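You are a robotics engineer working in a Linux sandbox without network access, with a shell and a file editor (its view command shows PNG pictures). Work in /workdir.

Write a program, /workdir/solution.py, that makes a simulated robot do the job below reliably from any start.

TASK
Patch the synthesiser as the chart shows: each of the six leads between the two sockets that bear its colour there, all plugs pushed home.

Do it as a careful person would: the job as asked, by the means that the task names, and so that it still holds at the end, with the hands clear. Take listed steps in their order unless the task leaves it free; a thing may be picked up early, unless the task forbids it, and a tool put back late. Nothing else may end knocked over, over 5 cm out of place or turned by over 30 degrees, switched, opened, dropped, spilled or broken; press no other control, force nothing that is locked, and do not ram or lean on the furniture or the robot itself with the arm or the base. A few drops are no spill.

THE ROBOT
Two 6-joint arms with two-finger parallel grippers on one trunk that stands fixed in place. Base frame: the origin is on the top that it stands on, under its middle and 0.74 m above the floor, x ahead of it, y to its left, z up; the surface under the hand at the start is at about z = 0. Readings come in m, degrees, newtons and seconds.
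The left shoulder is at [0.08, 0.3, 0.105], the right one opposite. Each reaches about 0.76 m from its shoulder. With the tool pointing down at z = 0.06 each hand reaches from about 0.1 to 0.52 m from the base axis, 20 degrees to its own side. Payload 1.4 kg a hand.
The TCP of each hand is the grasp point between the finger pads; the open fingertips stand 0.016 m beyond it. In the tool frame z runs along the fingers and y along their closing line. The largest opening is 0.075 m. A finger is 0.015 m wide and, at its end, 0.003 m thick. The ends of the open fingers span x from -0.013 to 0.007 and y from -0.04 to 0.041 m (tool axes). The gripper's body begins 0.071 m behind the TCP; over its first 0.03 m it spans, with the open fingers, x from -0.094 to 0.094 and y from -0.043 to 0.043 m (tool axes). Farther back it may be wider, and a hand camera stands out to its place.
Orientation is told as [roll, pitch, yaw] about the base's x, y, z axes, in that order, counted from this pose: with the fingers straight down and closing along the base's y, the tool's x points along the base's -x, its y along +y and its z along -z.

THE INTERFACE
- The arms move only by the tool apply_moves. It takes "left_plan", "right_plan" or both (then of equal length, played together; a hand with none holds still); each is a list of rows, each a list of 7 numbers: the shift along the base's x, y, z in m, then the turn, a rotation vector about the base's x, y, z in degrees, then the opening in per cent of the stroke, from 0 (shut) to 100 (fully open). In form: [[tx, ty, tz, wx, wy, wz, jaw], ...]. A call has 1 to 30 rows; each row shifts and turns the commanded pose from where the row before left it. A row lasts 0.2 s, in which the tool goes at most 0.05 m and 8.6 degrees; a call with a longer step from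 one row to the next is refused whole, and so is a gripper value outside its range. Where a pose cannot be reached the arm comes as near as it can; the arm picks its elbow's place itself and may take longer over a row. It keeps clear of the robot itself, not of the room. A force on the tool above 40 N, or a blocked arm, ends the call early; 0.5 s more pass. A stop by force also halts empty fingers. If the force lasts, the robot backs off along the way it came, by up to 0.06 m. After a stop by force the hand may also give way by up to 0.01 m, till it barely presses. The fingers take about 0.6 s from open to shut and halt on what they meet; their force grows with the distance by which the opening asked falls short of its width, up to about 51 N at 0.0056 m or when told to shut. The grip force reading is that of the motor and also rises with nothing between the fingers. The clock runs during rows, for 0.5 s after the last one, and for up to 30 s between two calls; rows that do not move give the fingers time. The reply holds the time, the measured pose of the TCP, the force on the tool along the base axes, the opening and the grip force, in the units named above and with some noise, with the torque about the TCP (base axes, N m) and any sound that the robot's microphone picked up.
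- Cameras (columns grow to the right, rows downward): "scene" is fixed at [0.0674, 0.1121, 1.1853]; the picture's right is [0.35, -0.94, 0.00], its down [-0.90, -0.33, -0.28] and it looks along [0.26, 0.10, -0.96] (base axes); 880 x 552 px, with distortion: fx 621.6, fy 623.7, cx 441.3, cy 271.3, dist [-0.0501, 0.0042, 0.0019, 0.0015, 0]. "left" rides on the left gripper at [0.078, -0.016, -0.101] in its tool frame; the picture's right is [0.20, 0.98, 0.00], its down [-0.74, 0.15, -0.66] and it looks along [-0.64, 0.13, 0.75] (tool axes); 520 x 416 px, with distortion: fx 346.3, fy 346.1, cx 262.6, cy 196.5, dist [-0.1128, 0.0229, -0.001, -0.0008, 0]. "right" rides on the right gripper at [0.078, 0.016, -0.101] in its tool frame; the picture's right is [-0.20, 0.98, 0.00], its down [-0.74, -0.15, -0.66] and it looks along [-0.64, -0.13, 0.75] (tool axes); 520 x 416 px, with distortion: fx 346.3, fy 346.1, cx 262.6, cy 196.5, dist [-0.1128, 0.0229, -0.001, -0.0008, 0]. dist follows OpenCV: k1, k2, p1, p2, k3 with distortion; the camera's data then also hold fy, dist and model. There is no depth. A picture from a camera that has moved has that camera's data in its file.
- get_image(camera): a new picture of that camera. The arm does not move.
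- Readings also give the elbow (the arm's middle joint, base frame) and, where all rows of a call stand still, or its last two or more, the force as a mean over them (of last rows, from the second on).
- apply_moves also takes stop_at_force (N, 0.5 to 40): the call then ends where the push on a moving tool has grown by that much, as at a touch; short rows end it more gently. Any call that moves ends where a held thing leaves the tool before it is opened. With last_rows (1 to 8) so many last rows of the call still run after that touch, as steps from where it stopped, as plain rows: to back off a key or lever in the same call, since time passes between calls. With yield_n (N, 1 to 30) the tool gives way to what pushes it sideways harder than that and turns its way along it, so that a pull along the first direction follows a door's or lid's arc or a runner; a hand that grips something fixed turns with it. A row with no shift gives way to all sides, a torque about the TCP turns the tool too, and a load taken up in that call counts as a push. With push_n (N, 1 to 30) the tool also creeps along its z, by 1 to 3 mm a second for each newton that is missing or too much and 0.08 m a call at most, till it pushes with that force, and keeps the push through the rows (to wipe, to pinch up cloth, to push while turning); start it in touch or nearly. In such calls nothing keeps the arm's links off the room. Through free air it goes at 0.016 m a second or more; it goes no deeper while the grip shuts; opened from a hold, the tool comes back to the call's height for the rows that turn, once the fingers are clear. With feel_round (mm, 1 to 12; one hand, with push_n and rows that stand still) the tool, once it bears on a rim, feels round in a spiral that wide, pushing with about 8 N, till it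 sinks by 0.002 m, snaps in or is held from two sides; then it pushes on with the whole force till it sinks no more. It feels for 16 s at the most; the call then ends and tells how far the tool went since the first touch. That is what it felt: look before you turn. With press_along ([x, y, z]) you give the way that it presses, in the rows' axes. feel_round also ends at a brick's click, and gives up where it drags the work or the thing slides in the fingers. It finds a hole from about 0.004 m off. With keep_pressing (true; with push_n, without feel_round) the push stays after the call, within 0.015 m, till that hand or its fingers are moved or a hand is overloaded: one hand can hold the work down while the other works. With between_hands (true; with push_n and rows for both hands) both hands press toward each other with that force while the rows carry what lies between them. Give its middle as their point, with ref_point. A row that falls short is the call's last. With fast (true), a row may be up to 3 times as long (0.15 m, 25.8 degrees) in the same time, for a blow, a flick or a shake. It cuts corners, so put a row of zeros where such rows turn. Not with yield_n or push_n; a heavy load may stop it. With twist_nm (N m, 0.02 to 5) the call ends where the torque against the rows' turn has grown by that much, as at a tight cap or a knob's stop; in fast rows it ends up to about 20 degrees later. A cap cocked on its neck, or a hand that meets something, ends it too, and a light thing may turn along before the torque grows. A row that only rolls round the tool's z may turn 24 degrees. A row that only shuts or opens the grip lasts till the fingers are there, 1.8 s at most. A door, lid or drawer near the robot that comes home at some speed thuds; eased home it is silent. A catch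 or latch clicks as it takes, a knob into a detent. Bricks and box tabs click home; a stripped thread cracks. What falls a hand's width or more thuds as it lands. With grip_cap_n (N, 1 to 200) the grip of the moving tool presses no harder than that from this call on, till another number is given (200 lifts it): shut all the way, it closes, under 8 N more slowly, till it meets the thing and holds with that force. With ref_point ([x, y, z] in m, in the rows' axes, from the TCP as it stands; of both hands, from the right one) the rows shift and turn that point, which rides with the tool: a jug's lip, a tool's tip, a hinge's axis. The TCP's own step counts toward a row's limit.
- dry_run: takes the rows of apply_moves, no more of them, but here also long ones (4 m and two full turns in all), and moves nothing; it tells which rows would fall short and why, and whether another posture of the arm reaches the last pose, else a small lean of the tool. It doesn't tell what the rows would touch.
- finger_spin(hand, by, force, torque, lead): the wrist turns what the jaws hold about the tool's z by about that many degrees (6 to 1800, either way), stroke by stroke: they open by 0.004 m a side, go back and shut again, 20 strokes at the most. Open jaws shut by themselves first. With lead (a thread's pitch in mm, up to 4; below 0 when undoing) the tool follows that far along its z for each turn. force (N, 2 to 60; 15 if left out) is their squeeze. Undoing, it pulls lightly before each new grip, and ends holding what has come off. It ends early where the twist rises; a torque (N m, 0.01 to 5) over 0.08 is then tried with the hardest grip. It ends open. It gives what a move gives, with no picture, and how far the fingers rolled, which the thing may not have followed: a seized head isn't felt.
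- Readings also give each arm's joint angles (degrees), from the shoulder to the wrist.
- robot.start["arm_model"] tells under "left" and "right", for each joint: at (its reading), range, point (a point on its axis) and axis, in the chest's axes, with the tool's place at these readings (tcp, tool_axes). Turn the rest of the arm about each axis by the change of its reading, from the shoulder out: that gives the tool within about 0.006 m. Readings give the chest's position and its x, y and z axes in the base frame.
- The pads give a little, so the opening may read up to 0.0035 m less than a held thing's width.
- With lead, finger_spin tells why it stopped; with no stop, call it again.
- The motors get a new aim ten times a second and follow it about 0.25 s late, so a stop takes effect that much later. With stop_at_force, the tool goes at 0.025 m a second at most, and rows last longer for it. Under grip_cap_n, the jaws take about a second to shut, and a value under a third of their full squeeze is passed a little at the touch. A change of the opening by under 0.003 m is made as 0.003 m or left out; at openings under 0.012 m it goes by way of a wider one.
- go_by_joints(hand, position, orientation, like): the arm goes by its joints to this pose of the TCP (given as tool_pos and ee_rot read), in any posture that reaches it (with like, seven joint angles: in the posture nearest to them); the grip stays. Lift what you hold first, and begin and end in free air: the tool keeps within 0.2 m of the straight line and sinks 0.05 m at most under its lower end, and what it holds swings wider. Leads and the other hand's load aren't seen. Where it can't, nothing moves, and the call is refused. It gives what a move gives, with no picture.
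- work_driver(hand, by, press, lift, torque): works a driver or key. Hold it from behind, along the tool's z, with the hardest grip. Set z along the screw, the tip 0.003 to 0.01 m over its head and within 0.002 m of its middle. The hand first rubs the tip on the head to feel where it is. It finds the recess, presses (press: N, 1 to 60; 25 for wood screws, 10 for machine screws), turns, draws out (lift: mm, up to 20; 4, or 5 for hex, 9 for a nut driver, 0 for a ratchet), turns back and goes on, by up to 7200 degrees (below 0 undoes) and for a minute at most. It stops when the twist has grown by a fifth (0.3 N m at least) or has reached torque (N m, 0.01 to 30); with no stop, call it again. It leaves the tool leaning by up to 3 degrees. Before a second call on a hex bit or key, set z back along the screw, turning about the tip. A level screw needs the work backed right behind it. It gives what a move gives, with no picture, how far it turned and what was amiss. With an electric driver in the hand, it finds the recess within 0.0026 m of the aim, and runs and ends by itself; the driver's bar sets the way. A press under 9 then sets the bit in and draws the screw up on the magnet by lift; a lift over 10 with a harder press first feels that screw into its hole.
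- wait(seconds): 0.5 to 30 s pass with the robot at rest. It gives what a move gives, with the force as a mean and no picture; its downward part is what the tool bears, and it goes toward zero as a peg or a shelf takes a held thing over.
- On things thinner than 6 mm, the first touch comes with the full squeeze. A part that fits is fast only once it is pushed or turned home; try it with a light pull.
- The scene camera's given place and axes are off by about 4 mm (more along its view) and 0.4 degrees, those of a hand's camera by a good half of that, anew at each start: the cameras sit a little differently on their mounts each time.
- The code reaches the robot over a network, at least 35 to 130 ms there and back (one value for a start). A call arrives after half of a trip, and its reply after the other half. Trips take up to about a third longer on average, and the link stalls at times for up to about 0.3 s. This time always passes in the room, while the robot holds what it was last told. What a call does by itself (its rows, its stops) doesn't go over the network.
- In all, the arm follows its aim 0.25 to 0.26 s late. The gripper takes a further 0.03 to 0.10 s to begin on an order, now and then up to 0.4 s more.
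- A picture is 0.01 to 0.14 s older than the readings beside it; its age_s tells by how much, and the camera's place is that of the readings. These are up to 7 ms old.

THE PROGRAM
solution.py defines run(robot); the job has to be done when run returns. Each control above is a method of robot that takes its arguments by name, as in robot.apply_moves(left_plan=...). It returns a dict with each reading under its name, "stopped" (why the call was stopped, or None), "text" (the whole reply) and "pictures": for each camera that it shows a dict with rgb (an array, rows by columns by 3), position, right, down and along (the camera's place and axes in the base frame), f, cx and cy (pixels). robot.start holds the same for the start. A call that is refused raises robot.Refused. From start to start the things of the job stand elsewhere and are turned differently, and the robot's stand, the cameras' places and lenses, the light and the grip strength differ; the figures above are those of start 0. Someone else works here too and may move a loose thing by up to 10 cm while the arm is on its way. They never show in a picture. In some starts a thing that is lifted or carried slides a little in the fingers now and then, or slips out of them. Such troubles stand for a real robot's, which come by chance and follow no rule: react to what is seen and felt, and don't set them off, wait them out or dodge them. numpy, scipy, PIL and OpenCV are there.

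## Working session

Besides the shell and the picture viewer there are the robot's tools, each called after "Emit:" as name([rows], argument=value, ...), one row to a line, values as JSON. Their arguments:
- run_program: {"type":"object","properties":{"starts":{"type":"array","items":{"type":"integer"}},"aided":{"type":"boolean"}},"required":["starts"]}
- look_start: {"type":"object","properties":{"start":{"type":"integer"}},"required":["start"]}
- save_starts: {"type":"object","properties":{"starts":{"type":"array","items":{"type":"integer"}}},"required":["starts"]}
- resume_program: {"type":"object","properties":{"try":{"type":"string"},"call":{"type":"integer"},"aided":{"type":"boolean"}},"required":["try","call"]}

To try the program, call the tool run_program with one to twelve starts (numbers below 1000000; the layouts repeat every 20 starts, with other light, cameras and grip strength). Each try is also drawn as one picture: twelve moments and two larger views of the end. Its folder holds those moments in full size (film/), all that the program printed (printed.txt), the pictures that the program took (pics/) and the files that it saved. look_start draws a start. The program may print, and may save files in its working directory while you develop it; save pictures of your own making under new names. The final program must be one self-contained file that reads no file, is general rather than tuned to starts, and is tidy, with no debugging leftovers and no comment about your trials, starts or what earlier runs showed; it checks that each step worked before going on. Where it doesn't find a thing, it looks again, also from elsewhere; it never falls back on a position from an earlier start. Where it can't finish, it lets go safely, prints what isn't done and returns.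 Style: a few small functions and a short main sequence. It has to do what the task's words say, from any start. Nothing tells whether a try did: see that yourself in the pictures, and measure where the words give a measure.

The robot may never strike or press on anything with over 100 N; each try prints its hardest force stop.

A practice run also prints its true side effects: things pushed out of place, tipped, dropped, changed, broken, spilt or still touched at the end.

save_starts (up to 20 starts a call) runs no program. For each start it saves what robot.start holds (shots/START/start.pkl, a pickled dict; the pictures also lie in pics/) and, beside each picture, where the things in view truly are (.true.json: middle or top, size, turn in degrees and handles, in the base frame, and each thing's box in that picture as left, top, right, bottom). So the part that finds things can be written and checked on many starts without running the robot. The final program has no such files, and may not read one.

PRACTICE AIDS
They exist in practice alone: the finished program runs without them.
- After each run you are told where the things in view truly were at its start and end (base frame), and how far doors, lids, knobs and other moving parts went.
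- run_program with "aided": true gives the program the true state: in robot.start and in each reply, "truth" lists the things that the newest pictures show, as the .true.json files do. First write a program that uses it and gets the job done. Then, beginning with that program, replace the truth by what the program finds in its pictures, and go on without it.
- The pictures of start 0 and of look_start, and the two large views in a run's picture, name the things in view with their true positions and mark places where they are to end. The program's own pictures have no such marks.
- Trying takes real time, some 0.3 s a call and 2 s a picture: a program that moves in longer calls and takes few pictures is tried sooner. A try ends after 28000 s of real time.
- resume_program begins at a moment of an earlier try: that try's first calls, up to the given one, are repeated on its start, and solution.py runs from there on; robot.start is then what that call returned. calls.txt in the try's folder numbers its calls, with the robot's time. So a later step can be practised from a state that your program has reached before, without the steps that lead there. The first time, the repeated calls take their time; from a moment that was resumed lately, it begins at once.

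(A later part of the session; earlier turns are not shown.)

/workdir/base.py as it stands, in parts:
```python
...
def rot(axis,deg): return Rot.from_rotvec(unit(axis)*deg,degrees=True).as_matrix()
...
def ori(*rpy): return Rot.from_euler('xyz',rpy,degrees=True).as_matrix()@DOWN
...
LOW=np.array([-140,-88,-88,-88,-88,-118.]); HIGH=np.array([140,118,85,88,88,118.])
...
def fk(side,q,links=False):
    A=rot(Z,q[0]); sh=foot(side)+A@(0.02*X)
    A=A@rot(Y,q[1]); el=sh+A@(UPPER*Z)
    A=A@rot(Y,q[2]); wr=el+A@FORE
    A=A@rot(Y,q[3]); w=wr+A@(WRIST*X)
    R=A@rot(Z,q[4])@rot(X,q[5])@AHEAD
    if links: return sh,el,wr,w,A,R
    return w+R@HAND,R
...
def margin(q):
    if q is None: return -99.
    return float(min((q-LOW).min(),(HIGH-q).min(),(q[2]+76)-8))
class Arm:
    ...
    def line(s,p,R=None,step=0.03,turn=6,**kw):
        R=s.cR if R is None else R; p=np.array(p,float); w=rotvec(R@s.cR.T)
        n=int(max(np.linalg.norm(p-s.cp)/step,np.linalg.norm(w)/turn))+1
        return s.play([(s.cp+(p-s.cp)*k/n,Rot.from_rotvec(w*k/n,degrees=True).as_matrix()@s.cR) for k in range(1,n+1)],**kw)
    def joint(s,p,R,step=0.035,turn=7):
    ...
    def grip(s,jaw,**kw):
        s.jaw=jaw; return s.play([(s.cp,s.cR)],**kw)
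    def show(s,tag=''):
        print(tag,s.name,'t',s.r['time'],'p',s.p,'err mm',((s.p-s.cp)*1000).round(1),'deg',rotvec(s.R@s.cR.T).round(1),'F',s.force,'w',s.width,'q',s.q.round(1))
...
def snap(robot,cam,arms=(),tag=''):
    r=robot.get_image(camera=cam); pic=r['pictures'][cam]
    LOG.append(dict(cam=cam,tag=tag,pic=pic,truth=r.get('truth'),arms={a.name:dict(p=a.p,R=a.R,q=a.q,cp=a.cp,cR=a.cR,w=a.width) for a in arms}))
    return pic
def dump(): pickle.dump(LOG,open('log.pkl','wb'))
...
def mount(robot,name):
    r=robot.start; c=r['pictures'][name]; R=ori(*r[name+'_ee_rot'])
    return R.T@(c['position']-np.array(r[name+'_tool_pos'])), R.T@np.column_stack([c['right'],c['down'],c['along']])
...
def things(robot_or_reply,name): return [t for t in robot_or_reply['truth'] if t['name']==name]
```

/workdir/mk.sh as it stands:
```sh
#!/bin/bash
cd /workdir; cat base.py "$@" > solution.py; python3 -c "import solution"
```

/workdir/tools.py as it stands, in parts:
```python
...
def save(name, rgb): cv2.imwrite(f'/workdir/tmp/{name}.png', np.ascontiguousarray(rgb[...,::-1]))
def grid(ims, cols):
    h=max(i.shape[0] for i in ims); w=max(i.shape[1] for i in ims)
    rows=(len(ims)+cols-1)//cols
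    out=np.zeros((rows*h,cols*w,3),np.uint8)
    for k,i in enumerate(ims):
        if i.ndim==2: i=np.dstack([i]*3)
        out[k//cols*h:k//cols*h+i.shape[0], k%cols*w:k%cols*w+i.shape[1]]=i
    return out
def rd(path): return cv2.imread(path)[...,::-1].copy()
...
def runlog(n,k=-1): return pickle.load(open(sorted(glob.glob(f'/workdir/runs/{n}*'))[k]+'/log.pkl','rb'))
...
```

View /workdir/tmp/s.png

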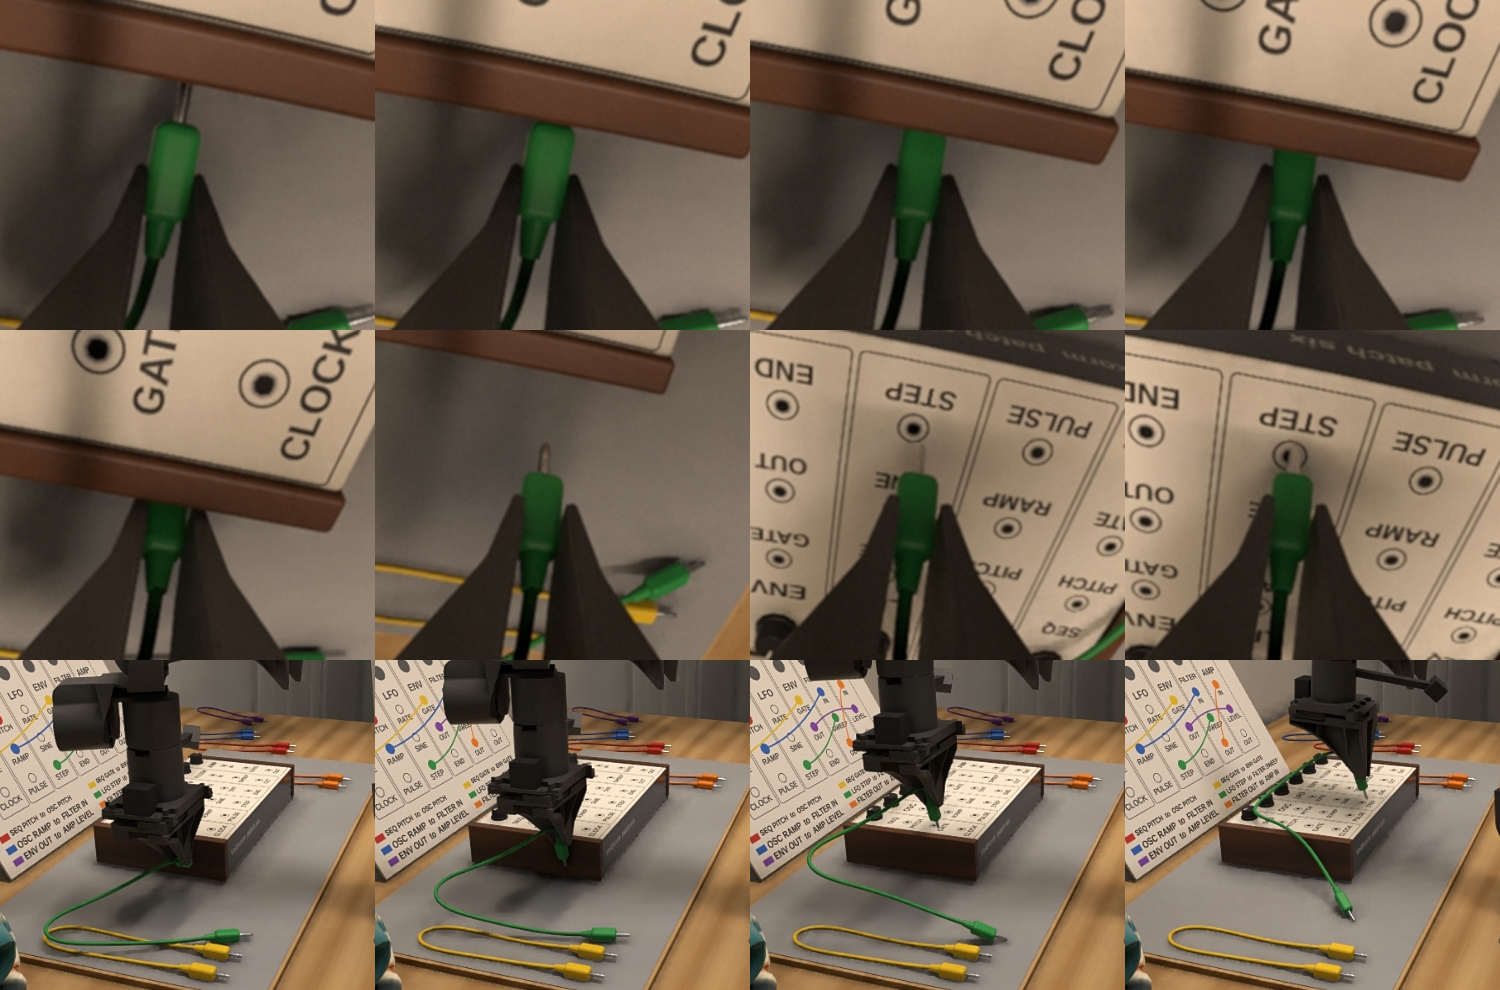

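```bash
cd /workdir; tail -4 runs/008*/calls.txt
cat > e6.py <<'E'
def truthplug(robot,colour,near):
    r=robot.get_image(camera='scene')
    T=things(r,colour+' plug')
    if not T: print('  unseen'); return near
    t=min(T,key=lambda t:np.linalg.norm(np.array(t['centre'])-near)); print('  truth',[(t['centre'],t['yaw'],t['tilt']) for t in T]); return np.array(t['centre'])
def run(robot):
    L,R=Arm(robot,'left'),Arm(robot,'right'); A=(L,R)
    S=np.array([0.3146,0.2144,0.061])
    L.line(L.cp-Z*0.012,rot(Y,-19)@L.cR)
    for k in range(3):
        c=truthplug(robot,'green',L.p); d=S+Z*0.03-c
        if np.linalg.norm(d)<0.0007: break
        L.line(L.cp+d)
    snap(robot,'left',A)
    for k in range(14):
        r=L.line(L.cp-Z*0.004,step=0.002); L.show('push'); c=truthplug(robot,'green',L.p)
        if L.force[2]>30: break
    snap(robot,'left',A)
    L.line(np.r_[L.cp[:2],L.p[2]],step=0.01); L.show('relax')
    L.grip(35); L.show('open')
    L.line(L.cp+Z*0.06); truthplug(robot,'green',L.p)
    L.joint([0.26,0.2,0.22],ori(0,-15,0)); truthplug(robot,'green',L.p); snap(robot,'left',A)
    L.joint([0.26,0.35,0.2],ori(0,-15,0)); truthplug(robot,'green',L.p); snap(robot,'left',A)
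    dump()
E
./mk.sh vis0.py e6.py
```

```text
47 36.1 s get_image
48 37.0 s apply_moves
49 37.1 s get_image
50 37.2 s get_image
```

Emit:
resume_program(try="008_start18", call=45, aided=true)

```text
start 18: the program ran to its end; ended at 67 s after 46 calls; force stops 0; side effects: none; picture: runs/009_start18/film.png
truly, at the start (base frame, m): red lead middle [0.491, -0.19, 0.003]; red plug middle [0.383, -0.188, 0.006], turned 98.0 degrees; red plug middle [0.388, -0.223, 0.006], turned 98.0 degrees; yellow lead middle [0.339, 0.502, 0.012]; yellow plug middle [0.232, 0.517, 0.015], turned 91.0 degrees; yellow plug middle [0.232, 0.482, 0.015], turned 91.0 degrees; blue lead middle [0.581, -0.237, 0.003]; blue plug middle [0.474, -0.258, 0.006], turned 111.0 degrees; blue plug middle [0.487, -0.291, 0.006], turned 111.0 degrees; green lead middle [0.34, 0.432, 0.012]; green plug middle [0.233, 0.447, 0.015], turned 91.0 degrees; green plug middle [0.233, 0.412, 0.015], turned 91.0 degrees; purple lead middle [0.603, -0.427, 0.003]; purple plug middle [0.515, -0.363, 0.006], turned 63.0 degrees; purple plug middle [0.5, -0.394, 0.006], turned 63.0 degrees; orange lead middle [0.349, -0.028, 0.012]
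truly, at the end (base frame, m): red lead middle [0.491, -0.19, 0.003]; red plug middle [0.383, -0.188, 0.006], turned 98.0 degrees; red plug middle [0.388, -0.223, 0.006], turned 98.0 degrees; yellow lead middle [0.339, 0.502, 0.012]; yellow plug middle [0.232, 0.517, 0.015], turned 91.0 degrees; yellow plug middle [0.232, 0.482, 0.015], turned 91.0 degrees; blue lead middle [0.581, -0.237, 0.003]; blue plug middle [0.474, -0.258, 0.006], turned 111.0 degrees; blue plug middle [0.487, -0.291, 0.006], turned 111.0 degrees; green lead middle [0.359, 0.3, 0.087]; green plug middle [0.266, 0.399, 0.02], turned 46.0 degrees; green plug middle [0.316, 0.214, 0.072], turned 90.0 degrees; purple lead middle [0.603, -0.427, 0.003]; purple plug middle [0.515, -0.363, 0.006], turned 63.0 degrees; purple plug middle [0.5, -0.394, 0.006], turned 63.0 degrees; orange lead middle [0.349, -0.028, 0.012]
 48.8   9.3 -22.2]
  truth [([0.266, 0.4, 0.02], 46.0, 66), ([0.315, 0.214, 0.078], 90.0, 0)]
push left t 48.8 p [0.3057 0.2111 0.0992] err mm [ 3.  -1.6 11.3] deg [-0.5 -1.  -0.4] F [ 0.8  0.  10.6] w 0.0109 q [-22.3 -14.2  33.4  48.2   9.5 -22.3]
  truth [([0.266, 0.4, 0.02], 46.0, 66), ([0.315, 0.214, 0.077], 90.0, 0)]
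push left t 50.1 p [0.3055 0.2112 0.0985] err mm [ 2.8 -1.5 14.6] deg [-0.6 -1.4 -0.4] F [-2.5  1.7 10.4] w 0.0109 q [-22.3 -14.7  34.   47.7   9.6 -22.3]
  truth [([0.266, 0.4, 0.02], 46.0, 66), ([0.315, 0.214, 0.077], 90.0, 1)]
push left t 51.5 p [0.3058 0.2116 0.0978] err mm [ 3.1 -1.1 17.9] deg [-0.6 -1.4 -0.3] F [-1.8  0.8 13.8] w 0.0109 q [-22.2 -14.7  34.2  47.5   9.5 -22.3]
  truth [([0.266, 0.4, 0.02], 46.0, 66), ([0.315, 0.214, 0.076], 90.0, 1)]
  ! None ['heard: snap']
push left t 52.8 p [0.3058 0.2119 0.0937] err mm [ 3.1 -0.8 17.8] deg [-0.7 -1.5 -0.2] F [-2.9  0.3 15. ] w 0.0109 q [-22.1 -14.7  35.2  46.4   9.5 -22.2]
  truth [([0.266, 0.4, 0.02], 46.0, 66), ([0.315, 0.214, 0.072], 90.0, 1)]
push left t 54.2 p [0.3058 0.212  0.0935] err mm [ 3.1 -0.7 21.6] deg [-0.7 -1.5 -0.3] F [-3.8  0.4 16.4] w 0.0109 q [-22.1 -14.7  35.2  46.3   9.5 -22.2]
  truth [([0.266, 0.4, 0.02], 46.0, 66), ([0.315, 0.214, 0.072], 90.0, 1)]
push left t 55.5 p [0.3058 0.2114 0.0933] err mm [ 3.1 -1.3 25.4] deg [-0.8 -1.9 -0.4] F [-4.8  1.2 19.5] w 0.0109 q [-22.3 -15.   35.6  45.8   9.6 -22.2]
  truth [([0.266, 0.4, 0.02], 46.0, 66), ([0.315, 0.214, 0.072], 90.0, 1)]
push left t 56.8 p [0.306  0.2116 0.0913] err mm [ 3.3 -1.1 27.4] deg [-0.7 -1.9 -0.4] F [-4.2  0.6 20.4] w 0.0109 q [-22.3 -14.9  35.9  45.4   9.6 -22.2]
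  truth [([0.266, 0.4, 0.02], 46.0, 66), ([0.315, 0.214, 0.072], 90.0, 0)]
push left t 58.1 p [0.3059 0.2108 0.0901] err mm [ 3.2 -1.9 30.2] deg [-0.7 -2.1 -0.5] F [-4.8  1.2 25.8] w 0.0109 q [-22.5 -14.9  36.3  45.    9.7 -22.2]
  truth [([0.266, 0.4, 0.02], 46.0, 66), ([0.315, 0.214, 0.072], 90.0, 0)]
relax left t 59.8 p [0.3068 0.2112 0.0943] err mm [ 4.1 -1.5  4.2] deg [-0.4 -1.4 -0.4] F [-5.9  2.9 -0.6] w 0.0109 q [-22.3 -14.2  34.6  46.7   9.7 -22.2]
open left t 61.8 p [0.3069 0.2114 0.0946] err mm [ 4.2 -1.3  4.5] deg [-0.4 -1.5 -0.4] F [ 0.  -0.2 -0.4] w 0.026 q [-22.3 -14.2  34.5  46.7   9.8 -22.2]
  truth [([0.266, 0.399, 0.02], 46.0, 67), ([0.316, 0.214, 0.072], 90.0, 1)]
  truth [([0.266, 0.399, 0.02], 46.0, 67), ([0.316, 0.214, 0.072], 90.0, 1)]
  truth [([0.266, 0.399, 0.02], 46.0, 67), ([0.316, 0.214, 0.072], 90.0, 1)]
```

```bash
cd /workdir; head -18 runs/009*/printed.txt | cut -c1-130; python3 - <<'E'
import sys; sys.path.insert(0,'/workdir')
from tools import *
G=runlog('009')
save('s',grid([G[k]['pic']['rgb'] for k in range(4)]+[rd(p)[100:516,100:620] for p in np.array(sorted(glob.glob('/workdir/runs/009*/pics/*scene.png')))[[-4,-2]]],3))
E
```

```text
  truth [([0.266, 0.4, 0.02], 45.0, 66), ([0.323, 0.215, 0.098], 90.0, 1)]
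  truth [([0.266, 0.4, 0.02], 45.0, 66), ([0.316, 0.214, 0.089], 90.0, 1)]
  truth [([0.266, 0.4, 0.02], 45.0, 66), ([0.315, 0.214, 0.091], 90.0, 1)]
push left t 40.6 p [0.3064 0.2111 0.113 ] err mm [ 3.7 -1.6  1.1] deg [-0.2 -0.  -0.3] F [ 1.7 -0.2  1. ] w 0.0109 q [-22.1 -13.3 
  truth [([0.266, 0.4, 0.02], 45.0, 66), ([0.315, 0.214, 0.09], 90.0, 1)]
push left t 42.0 p [0.3052 0.2114 0.1082] err mm [ 2.5 -1.3  0.3] deg [-0.2  0.1 -0.4] F [1.2 0.4 1.1] w 0.0109 q [-22.2 -13.4  30
  truth [([0.266, 0.4, 0.02], 45.0, 66), ([0.314, 0.214, 0.086], 90.0, 1)]
push left t 43.4 p [0.3063 0.2114 0.1062] err mm [ 3.6 -1.3  2.3] deg [-0.3 -0.2 -0.3] F [ 1.7 -0.8  3. ] w 0.0109 q [-22.2 -13.4 
  truth [([0.266, 0.4, 0.02], 45.0, 66), ([0.315, 0.214, 0.083], 90.0, 0)]
push left t 44.8 p [0.3061 0.2117 0.105 ] err mm [ 3.4 -1.   5.1] deg [-0.5 -0.6 -0.3] F [ 1.3 -0.8  3.8] w 0.0109 q [-22.1 -13.9 
  truth [([0.266, 0.4, 0.02], 45.0, 66), ([0.315, 0.214, 0.083], 90.0, 0)]
push left t 46.1 p [0.3063 0.2118 0.1037] err mm [ 3.6 -0.9  7.8] deg [-0.5 -0.6 -0.3] F [0.4 0.  6.1] w 0.0109 q [-22.1 -13.8  32
  truth [([0.266, 0.4, 0.02], 46.0, 66), ([0.315, 0.214, 0.081], 90.0, 0)]
push left t 47.4 p [0.3065 0.212  0.1001] err mm [ 3.8 -0.7  8.2] deg [-0.5 -0.6 -0.2] F [ 0.2 -2.7 10.8] w 0.0109 q [-22.  -13.8 
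  truth [([0.266, 0.4, 0.02], 46.0, 66), ([0.315, 0.214, 0.078], 90.0, 0)]
push left t 48.8 p [0.3057 0.2111 0.0992] err mm [ 3.  -1.6 11.3] deg [-0.5 -1.  -0.4] F [ 0.8  0.  10.6] w 0.0109 q [-22.3 -14.2 
  truth [([0.266, 0.4, 0.02], 46.0, 66), ([0.315, 0.214, 0.077], 90.0, 0)]
push left t 50.1 p [0.3055 0.2112 0.0985] err mm [ 2.8 -1.5 14.6] deg [-0.6 -1.4 -0.4] F [-2.5  1.7 10.4] w 0.0109 q [-22.3 -14.7 
```

View /workdir/tmp/s.png

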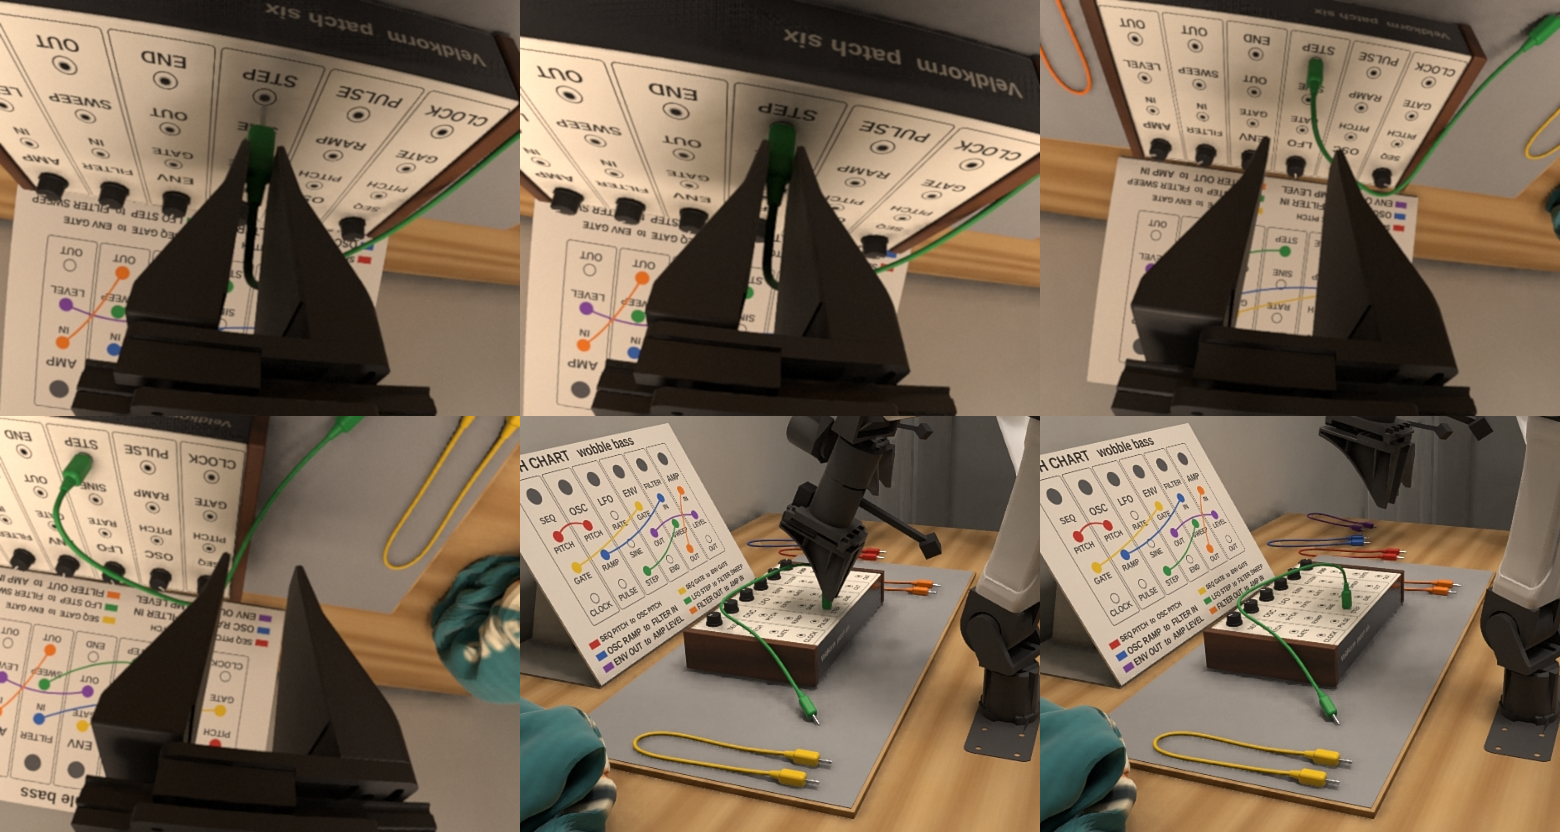

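```bash
cd /workdir
cat > e7.py <<'E'
def run(robot):
    L,R=Arm(robot,'left'),Arm(robot,'right'); A=(L,R)
    rng=np.random.default_rng(1)
    O=np.array([0.34,0.16,0.061])
    for arm in A:
        arm.jaw=30; mp,mR=mount(robot,arm.name); P=[]
        while len(P)<22:
            q=rng.uniform(LOW+6,HIGH-6); q[0]=rng.uniform(-70,70)
            p,Rt=fk(arm.side,q)
            if not(0.13<p[2]<0.3 and 0.2<p[0]<0.38 and margin(q)>6 and Rt[2,2]<-0.5 and q[1]>-25 and q[2]<45): continue
            c=p+Rt@mp; d=(Rt@mR).T@(O-c); body=p+Rt@[-0.09,0,-0.06]
            if c[2]>0.17 and body[2]>0.15 and body[0]<0.45 and 0.12<d[2]<0.42 and abs(d[0]/d[2])<0.4 and -0.45<d[1]/d[2]<-0.1: P.append((q,p,Rt))
        P.sort(key=lambda t:t[0][5])
        home=arm.cp.copy(),arm.cR.copy()
        arm.joint([0.3,0.3*arm.side,0.22],ori(0,-25,0))
        for q,p,Rt in P:
            arm.joint(p,Rt); snap(robot,arm.name,A)
        arm.joint([0.25,0.45*arm.side,0.22],ori(0,-25,30*arm.side))
    dump()
E
./mk.sh vis0.py e7.py
```

```text
(no output)
```

Emit:
run_program(starts=[19,8,14])

```text
start 19: the program ran to its end; ended at 136 s after 92 calls; force stops 0; side effects: none; picture: runs/010_start19/film.png
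truly, at the start (base frame, m): red lead middle [0.539, -0.264, 0.003]; red plug middle [0.433, -0.242, 0.006], turned 88.0 degrees; red plug middle [0.431, -0.277, 0.006], turned 88.0 degrees; yellow lead middle [0.322, 0.444, 0.012]; yellow plug middle [0.214, 0.46, 0.015], turned 91.0 degrees; yellow plug middle [0.215, 0.425, 0.015], turned 91.0 degrees; blue lead middle [0.636, -0.316, 0.003]; blue plug middle [0.528, -0.306, 0.006], turned 94.0 degrees; blue plug middle [0.531, -0.341, 0.006], turned 94.0 degrees; green lead middle [0.323, 0.374, 0.012]; green plug middle [0.215, 0.39, 0.015], turned 91.0 degrees; green plug middle [0.216, 0.355, 0.015], turned 91.0 degrees; purple lead middle [0.483, -0.408, 0.003]; purple plug middle [0.377, -0.383, 0.006], turned 86.0 degrees; purple plug middle [0.375, -0.418, 0.006], turned 86.0 degrees; orange lead middle [0.33, -0.086, 0.012]
truly, at the end (base frame, m): red lead middle [0.539, -0.264, 0.003]; red plug middle [0.433, -0.242, 0.006], turned 88.0 degrees; red plug middle [0.431, -0.277, 0.006], turned 88.0 degrees; yellow lead middle [0.322, 0.444, 0.012]; yellow plug middle [0.214, 0.46, 0.015], turned 91.0 degrees; yellow plug middle [0.215, 0.425, 0.015], turned 91.0 degrees; blue lead middle [0.636, -0.316, 0.003]; blue plug middle [0.528, -0.306, 0.006], turned 94.0 degrees; blue plug middle [0.531, -0.341, 0.006], turned 94.0 degrees; green lead middle [0.323, 0.374, 0.012]; green plug middle [0.215, 0.39, 0.015], turned 91.0 degrees; green plug middle [0.216, 0.355, 0.015], turned 91.0 degrees; purple lead middle [0.483, -0.408, 0.003]; purple plug middle [0.377, -0.383, 0.006], turned 86.0 degrees; purple plug middle [0.375, -0.418, 0.006], turned 86.0 degrees; orange lead middle [0.33, -0.086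, 0.012]

start 8: the program ran to its end; ended at 138 s after 92 calls; force stops 0; side effects: none; picture: runs/010_start8/film.png
truly, at the start (base frame, m): red lead middle [0.55, -0.231, 0.004]; red plug middle [0.442, -0.244, 0.006], turned 105.0 degrees; red plug middle [0.453, -0.278, 0.007], turned 107.0 degrees; yellow lead middle [0.31, 0.45, 0.012]; yellow plug middle [0.203, 0.433, 0.015], turned 90.0 degrees; blue lead middle [0.45, -0.272, 0.003]; blue plug middle [0.342, -0.272, 0.006], turned 98.0 degrees; blue plug middle [0.347, -0.306, 0.006], turned 99.0 degrees; green lead middle [0.31, 0.38, 0.012]; green plug middle [0.203, 0.397, 0.015], turned 90.0 degrees; green plug middle [0.203, 0.363, 0.015], turned 90.0 degrees; purple lead middle [0.6, -0.446, 0.003]; purple plug middle [0.512, -0.382, 0.006], turned 64.0 degrees; purple plug middle [0.496, -0.414, 0.006], turned 63.0 degrees; orange lead middle [0.31, -0.08, 0.012]; orange plug middle [0.203, -0.063, 0.015], turned 90.0 degrees
truly, at the end (base frame, m): red lead middle [0.55, -0.231, 0.004]; red plug middle [0.442, -0.244, 0.006], turned 105.0 degrees; red plug middle [0.453, -0.278, 0.007], turned 107.0 degrees; yellow lead middle [0.31, 0.45, 0.012]; yellow plug middle [0.203, 0.433, 0.015], turned 90.0 degrees; blue lead middle [0.45, -0.272, 0.003]; blue plug middle [0.342, -0.272, 0.006], turned 98.0 degrees; blue plug middle [0.347, -0.306, 0.006], turned 99.0 degrees; green lead middle [0.31, 0.38, 0.012]; green plug middle [0.203, 0.397, 0.015], turned 90.0 degrees; green plug middle [0.203, 0.363, 0.015], turned 90.0 degrees; purple lead middle [0.6, -0.446, 0.003]; purple plug middle [0.512, -0.382, 0.006], turned 64.0 degrees; purple plug middle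 [0.496, -0.414, 0.006], turned 63.0 degrees; orange lead middle [0.31, -0.08, 0.012]; orange plug middle [0.203, -0.063, 0.015], turned 90.0 degrees

start 14: the program ran to its end; ended at 134 s after 92 calls; force stops 0; side effects: none; picture: runs/010_start14/film.png
truly, at the start (base frame, m): red lead middle [0.489, -0.21, 0.003]; red plug middle [0.382, -0.192, 0.006], turned 90.0 degrees; red plug middle [0.382, -0.227, 0.006], turned 90.0 degrees; yellow lead middle [0.323, 0.496, 0.012]; yellow plug middle [0.215, 0.513, 0.015], turned 91.0 degrees; yellow plug middle [0.216, 0.478, 0.015], turned 91.0 degrees; blue lead middle [0.514, -0.277, 0.003]; blue plug middle [0.407, -0.259, 0.006], turned 89.0 degrees; blue plug middle [0.407, -0.294, 0.006], turned 89.0 degrees; green lead middle [0.324, 0.426, 0.012]; green plug middle [0.216, 0.443, 0.015], turned 91.0 degrees; green plug middle [0.217, 0.408, 0.015], turned 91.0 degrees; purple lead middle [0.526, -0.358, 0.003]; purple plug middle [0.418, -0.351, 0.006], turned 96.0 degrees; purple plug middle [0.422, -0.386, 0.006], turned 96.0 degrees; orange plug middle [0.222, -0.052, 0.015], turned 91.0 degrees
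truly, at the end (base frame, m): red lead middle [0.489, -0.21, 0.003]; red plug middle [0.382, -0.192, 0.006], turned 90.0 degrees; red plug middle [0.382, -0.227, 0.006], turned 90.0 degrees; yellow lead middle [0.323, 0.496, 0.012]; yellow plug middle [0.215, 0.513, 0.015], turned 91.0 degrees; yellow plug middle [0.216, 0.478, 0.015], turned 91.0 degrees; blue lead middle [0.514, -0.277, 0.003]; blue plug middle [0.407, -0.259, 0.006], turned 89.0 degrees; blue plug middle [0.407, -0.294, 0.006], turned 89.0 degrees; green lead middle [0.324, 0.426, 0.012]; green plug middle [0.216, 0.443, 0.015], turned 91.0 degrees; green plug middle [0.217, 0.408, 0.015], turned 91.0 degrees; purple lead middle [0.526, -0.358, 0.003]; purple plug middle [0.418, -0.351, 0.006], turned 96.0 degrees; purple plug middle [0.422, -0.386, 0.006], turned 96.0 degrees; orange lead middle [0.329, -0.034, 0.012]
```

```bash
cd /workdir && ls && cat base.py
```

```text
base.py
e2.py
e3.py
e4.py
e5.py
e6.py
e7.py
kin.py
mk.sh
pan.py
pics
runs
sh.py
shots
solution.py
start0
tmp
tools.py
vis0.py
import numpy as np, cv2, pickle
from scipy.spatial.transform import Rotation as Rot
np.set_printoptions(precision=4,suppress=True,linewidth=200)
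X,Y,Z=np.eye(3)
DOWN=np.diag([-1.,1,-1])
def unit(v): return np.asarray(v,float)/np.linalg.norm(v)
def rot(axis,deg): return Rot.from_rotvec(unit(axis)*deg,degrees=True).as_matrix()
def rotvec(R): return Rot.from_matrix(R).as_rotvec(degrees=True)
def ori(*rpy): return Rot.from_euler('xyz',rpy,degrees=True).as_matrix()@DOWN
def frame(z,x):
    z=unit(z); x=unit(x-z*np.dot(x,z)); return np.column_stack([x,np.cross(z,x),z])
AHEAD=np.array([[0,0,1.],[0,1,0],[-1,0,0]])
UPPER,FORE,WRIST,HAND=0.264,np.array([0.245,0,0.06]),0.074,np.array([0.044,0,0.1663])
LOW=np.array([-140,-88,-88,-88,-88,-118.]); HIGH=np.array([140,118,85,88,88,118.])
def foot(side): return np.array([0.06,0.3*side,0.105])
def fk(side,q,links=False):
    A=rot(Z,q[0]); sh=foot(side)+A@(0.02*X)
    A=A@rot(Y,q[1]); el=sh+A@(UPPER*Z)
    A=A@rot(Y,q[2]); wr=el+A@FORE
    A=A@rot(Y,q[3]); w=wr+A@(WRIST*X)
    R=A@rot(Z,q[4])@rot(X,q[5])@AHEAD
    if links: return sh,el,wr,w,A,R
    return w+R@HAND,R
def ik(side,p,R):
    w=p-R@HAND-foot(side)
    az=np.degrees(np.arctan2(w[1],w[0]))
    pitch,swing,roll=Rot.from_matrix(rot(Z,-az)@R@AHEAD.T).as_euler('YZX',degrees=True)
    if pitch<-120: pitch+=360
    u=np.hypot(*w[:2])-0.02-WRIST*np.cos(np.radians(pitch)); v=w[2]+WRIST*np.sin(np.radians(pitch))
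    d,f=np.hypot(u,v),np.linalg.norm(FORE)
    if not 0.06<d<UPPER+f-1e-4: return None
    sh=np.degrees(np.arctan2(u,v)-np.arccos((UPPER**2+d*d-f*f)/(2*UPPER*d)))
    el=np.degrees(np.arccos((d*d-UPPER**2-f*f)/(2*UPPER*f))-np.arctan2(FORE[0],FORE[2]))
    return np.array([az,sh,el,pitch-sh-el,swing,roll])
def margin(q):
    if q is None: return -99.
    return float(min((q-LOW).min(),(HIGH-q).min(),(q[2]+76)-8))
class Arm:
    def __init__(s,robot,name):
        s.robot,s.name=robot,name; s.side=1 if name=='left' else -1
        s.note(robot.start if 'time' in robot.start else robot.wait(seconds=0.5)); s.cp,s.cR=s.p.copy(),s.R.copy(); s.jaw=100*min(s.width/0.075,1) if s.r[name+'_grip_force']<5 else 0
    def note(s,r):
        n=s.name; s.r=r
        s.p=np.array(r[n+'_tool_pos']); s.R=ori(*r[n+'_ee_rot']); s.width=r[n+'_grip_width']; s.force=np.array(r[n+'_ft_force'])
        j=r[n+'_joint angles']; s.q=np.array([-s.side*j[0],j[1],j[3]-90,j[4],s.side*(j[5]-90),-s.side*j[6]])
    def play(s,poses,**kw):
        for i in range(0,len(poses),30):
            rows=[]
            for p,R in poses[i:i+30]:
                rows.append([*(p-s.cp),*rotvec(R@s.cR.T),s.jaw]); s.cp,s.cR=np.array(p),R
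            r=s.robot.apply_moves(**{s.name+'_plan':rows},**kw); s.note(r)
            extra=[l for l in r['text'].split('\n') if not l.startswith(('left_','right_','chest','time')) and 'allow a turn' not in l]
            if extra or r['stopped']: print('  !',r['stopped'],extra)
        return r
    def line(s,p,R=None,step=0.03,turn=6,**kw):
        R=s.cR if R is None else R; p=np.array(p,float); w=rotvec(R@s.cR.T)
        n=int(max(np.linalg.norm(p-s.cp)/step,np.linalg.norm(w)/turn))+1
        return s.play([(s.cp+(p-s.cp)*k/n,Rot.from_rotvec(w*k/n,degrees=True).as_matrix()@s.cR) for k in range(1,n+1)],**kw)
    def joint(s,p,R,step=0.035,turn=7):
        q0=ik(s.side,s.cp,s.cR); q1=ik(s.side,np.array(p,float),R)
        assert margin(q1)>0,(p,q1)
        n=2
        while True:
            P=[fk(s.side,q0+(q1-q0)*k/n) for k in range(n+1)]
            k=max(max(np.linalg.norm(b[0]-a[0])/step,np.linalg.norm(rotvec(b[1]@a[1].T))/turn) for a,b in zip(P,P[1:]))
            if k<=1: break
            n=int(n*k)+1
        return s.play(P[1:])
    def grip(s,jaw,**kw):
        s.jaw=jaw; return s.play([(s.cp,s.cR)],**kw)
    def show(s,tag=''):
        print(tag,s.name,'t',s.r['time'],'p',s.p,'err mm',((s.p-s.cp)*1000).round(1),'deg',rotvec(s.R@s.cR.T).round(1),'F',s.force,'w',s.width,'q',s.q.round(1))
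LOG=[]
def snap(robot,cam,arms=(),tag=''):
    r=robot.get_image(camera=cam); pic=r['pictures'][cam]
    LOG.append(dict(cam=cam,tag=tag,pic=pic,truth=r.get('truth'),arms={a.name:dict(p=a.p,R=a.R,q=a.q,cp=a.cp,cR=a.cR,w=a.width) for a in arms}))
    return pic
def dump(): pickle.dump(LOG,open('log.pkl','wb'))
from scipy.optimize import least_squares
def mount(robot,name):
    r=robot.start; c=r['pictures'][name]; R=ori(*r[name+'_ee_rot'])
    return R.T@(c['position']-np.array(r[name+'_tool_pos'])), R.T@np.column_stack([c['right'],c['down'],c['along']])
def view_pose(arm,eye,target,up=0.2,q0=None):
    mp,mR=mount(arm.robot,arm.name); ray=mR@unit([0,-up,1]); eye=np.array(eye,float); target=np.array(target,float)
    def res(q):
        p,R=fk(arm.side,q); c=p+R@mp
        return np.r_[(c-eye)*10,(R@ray-unit(target-c))*5,q[5]*0.001]
    best=min((least_squares(res,np.clip(q,LOW+7,HIGH-7),bounds=(LOW+6,HIGH-6)) for q in ([arm.q,np.array([0,0,0,30,0,0.])] if q0 is None else [q0])),key=lambda s:s.cost)
    p,R=fk(arm.side,best.x); print('view',best.x.round(),p,p+R@mp,round(best.cost,4))
    return p,R
def things(robot_or_reply,name): return [t for t in robot_or_reply['truth'] if t['name']==name]
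```

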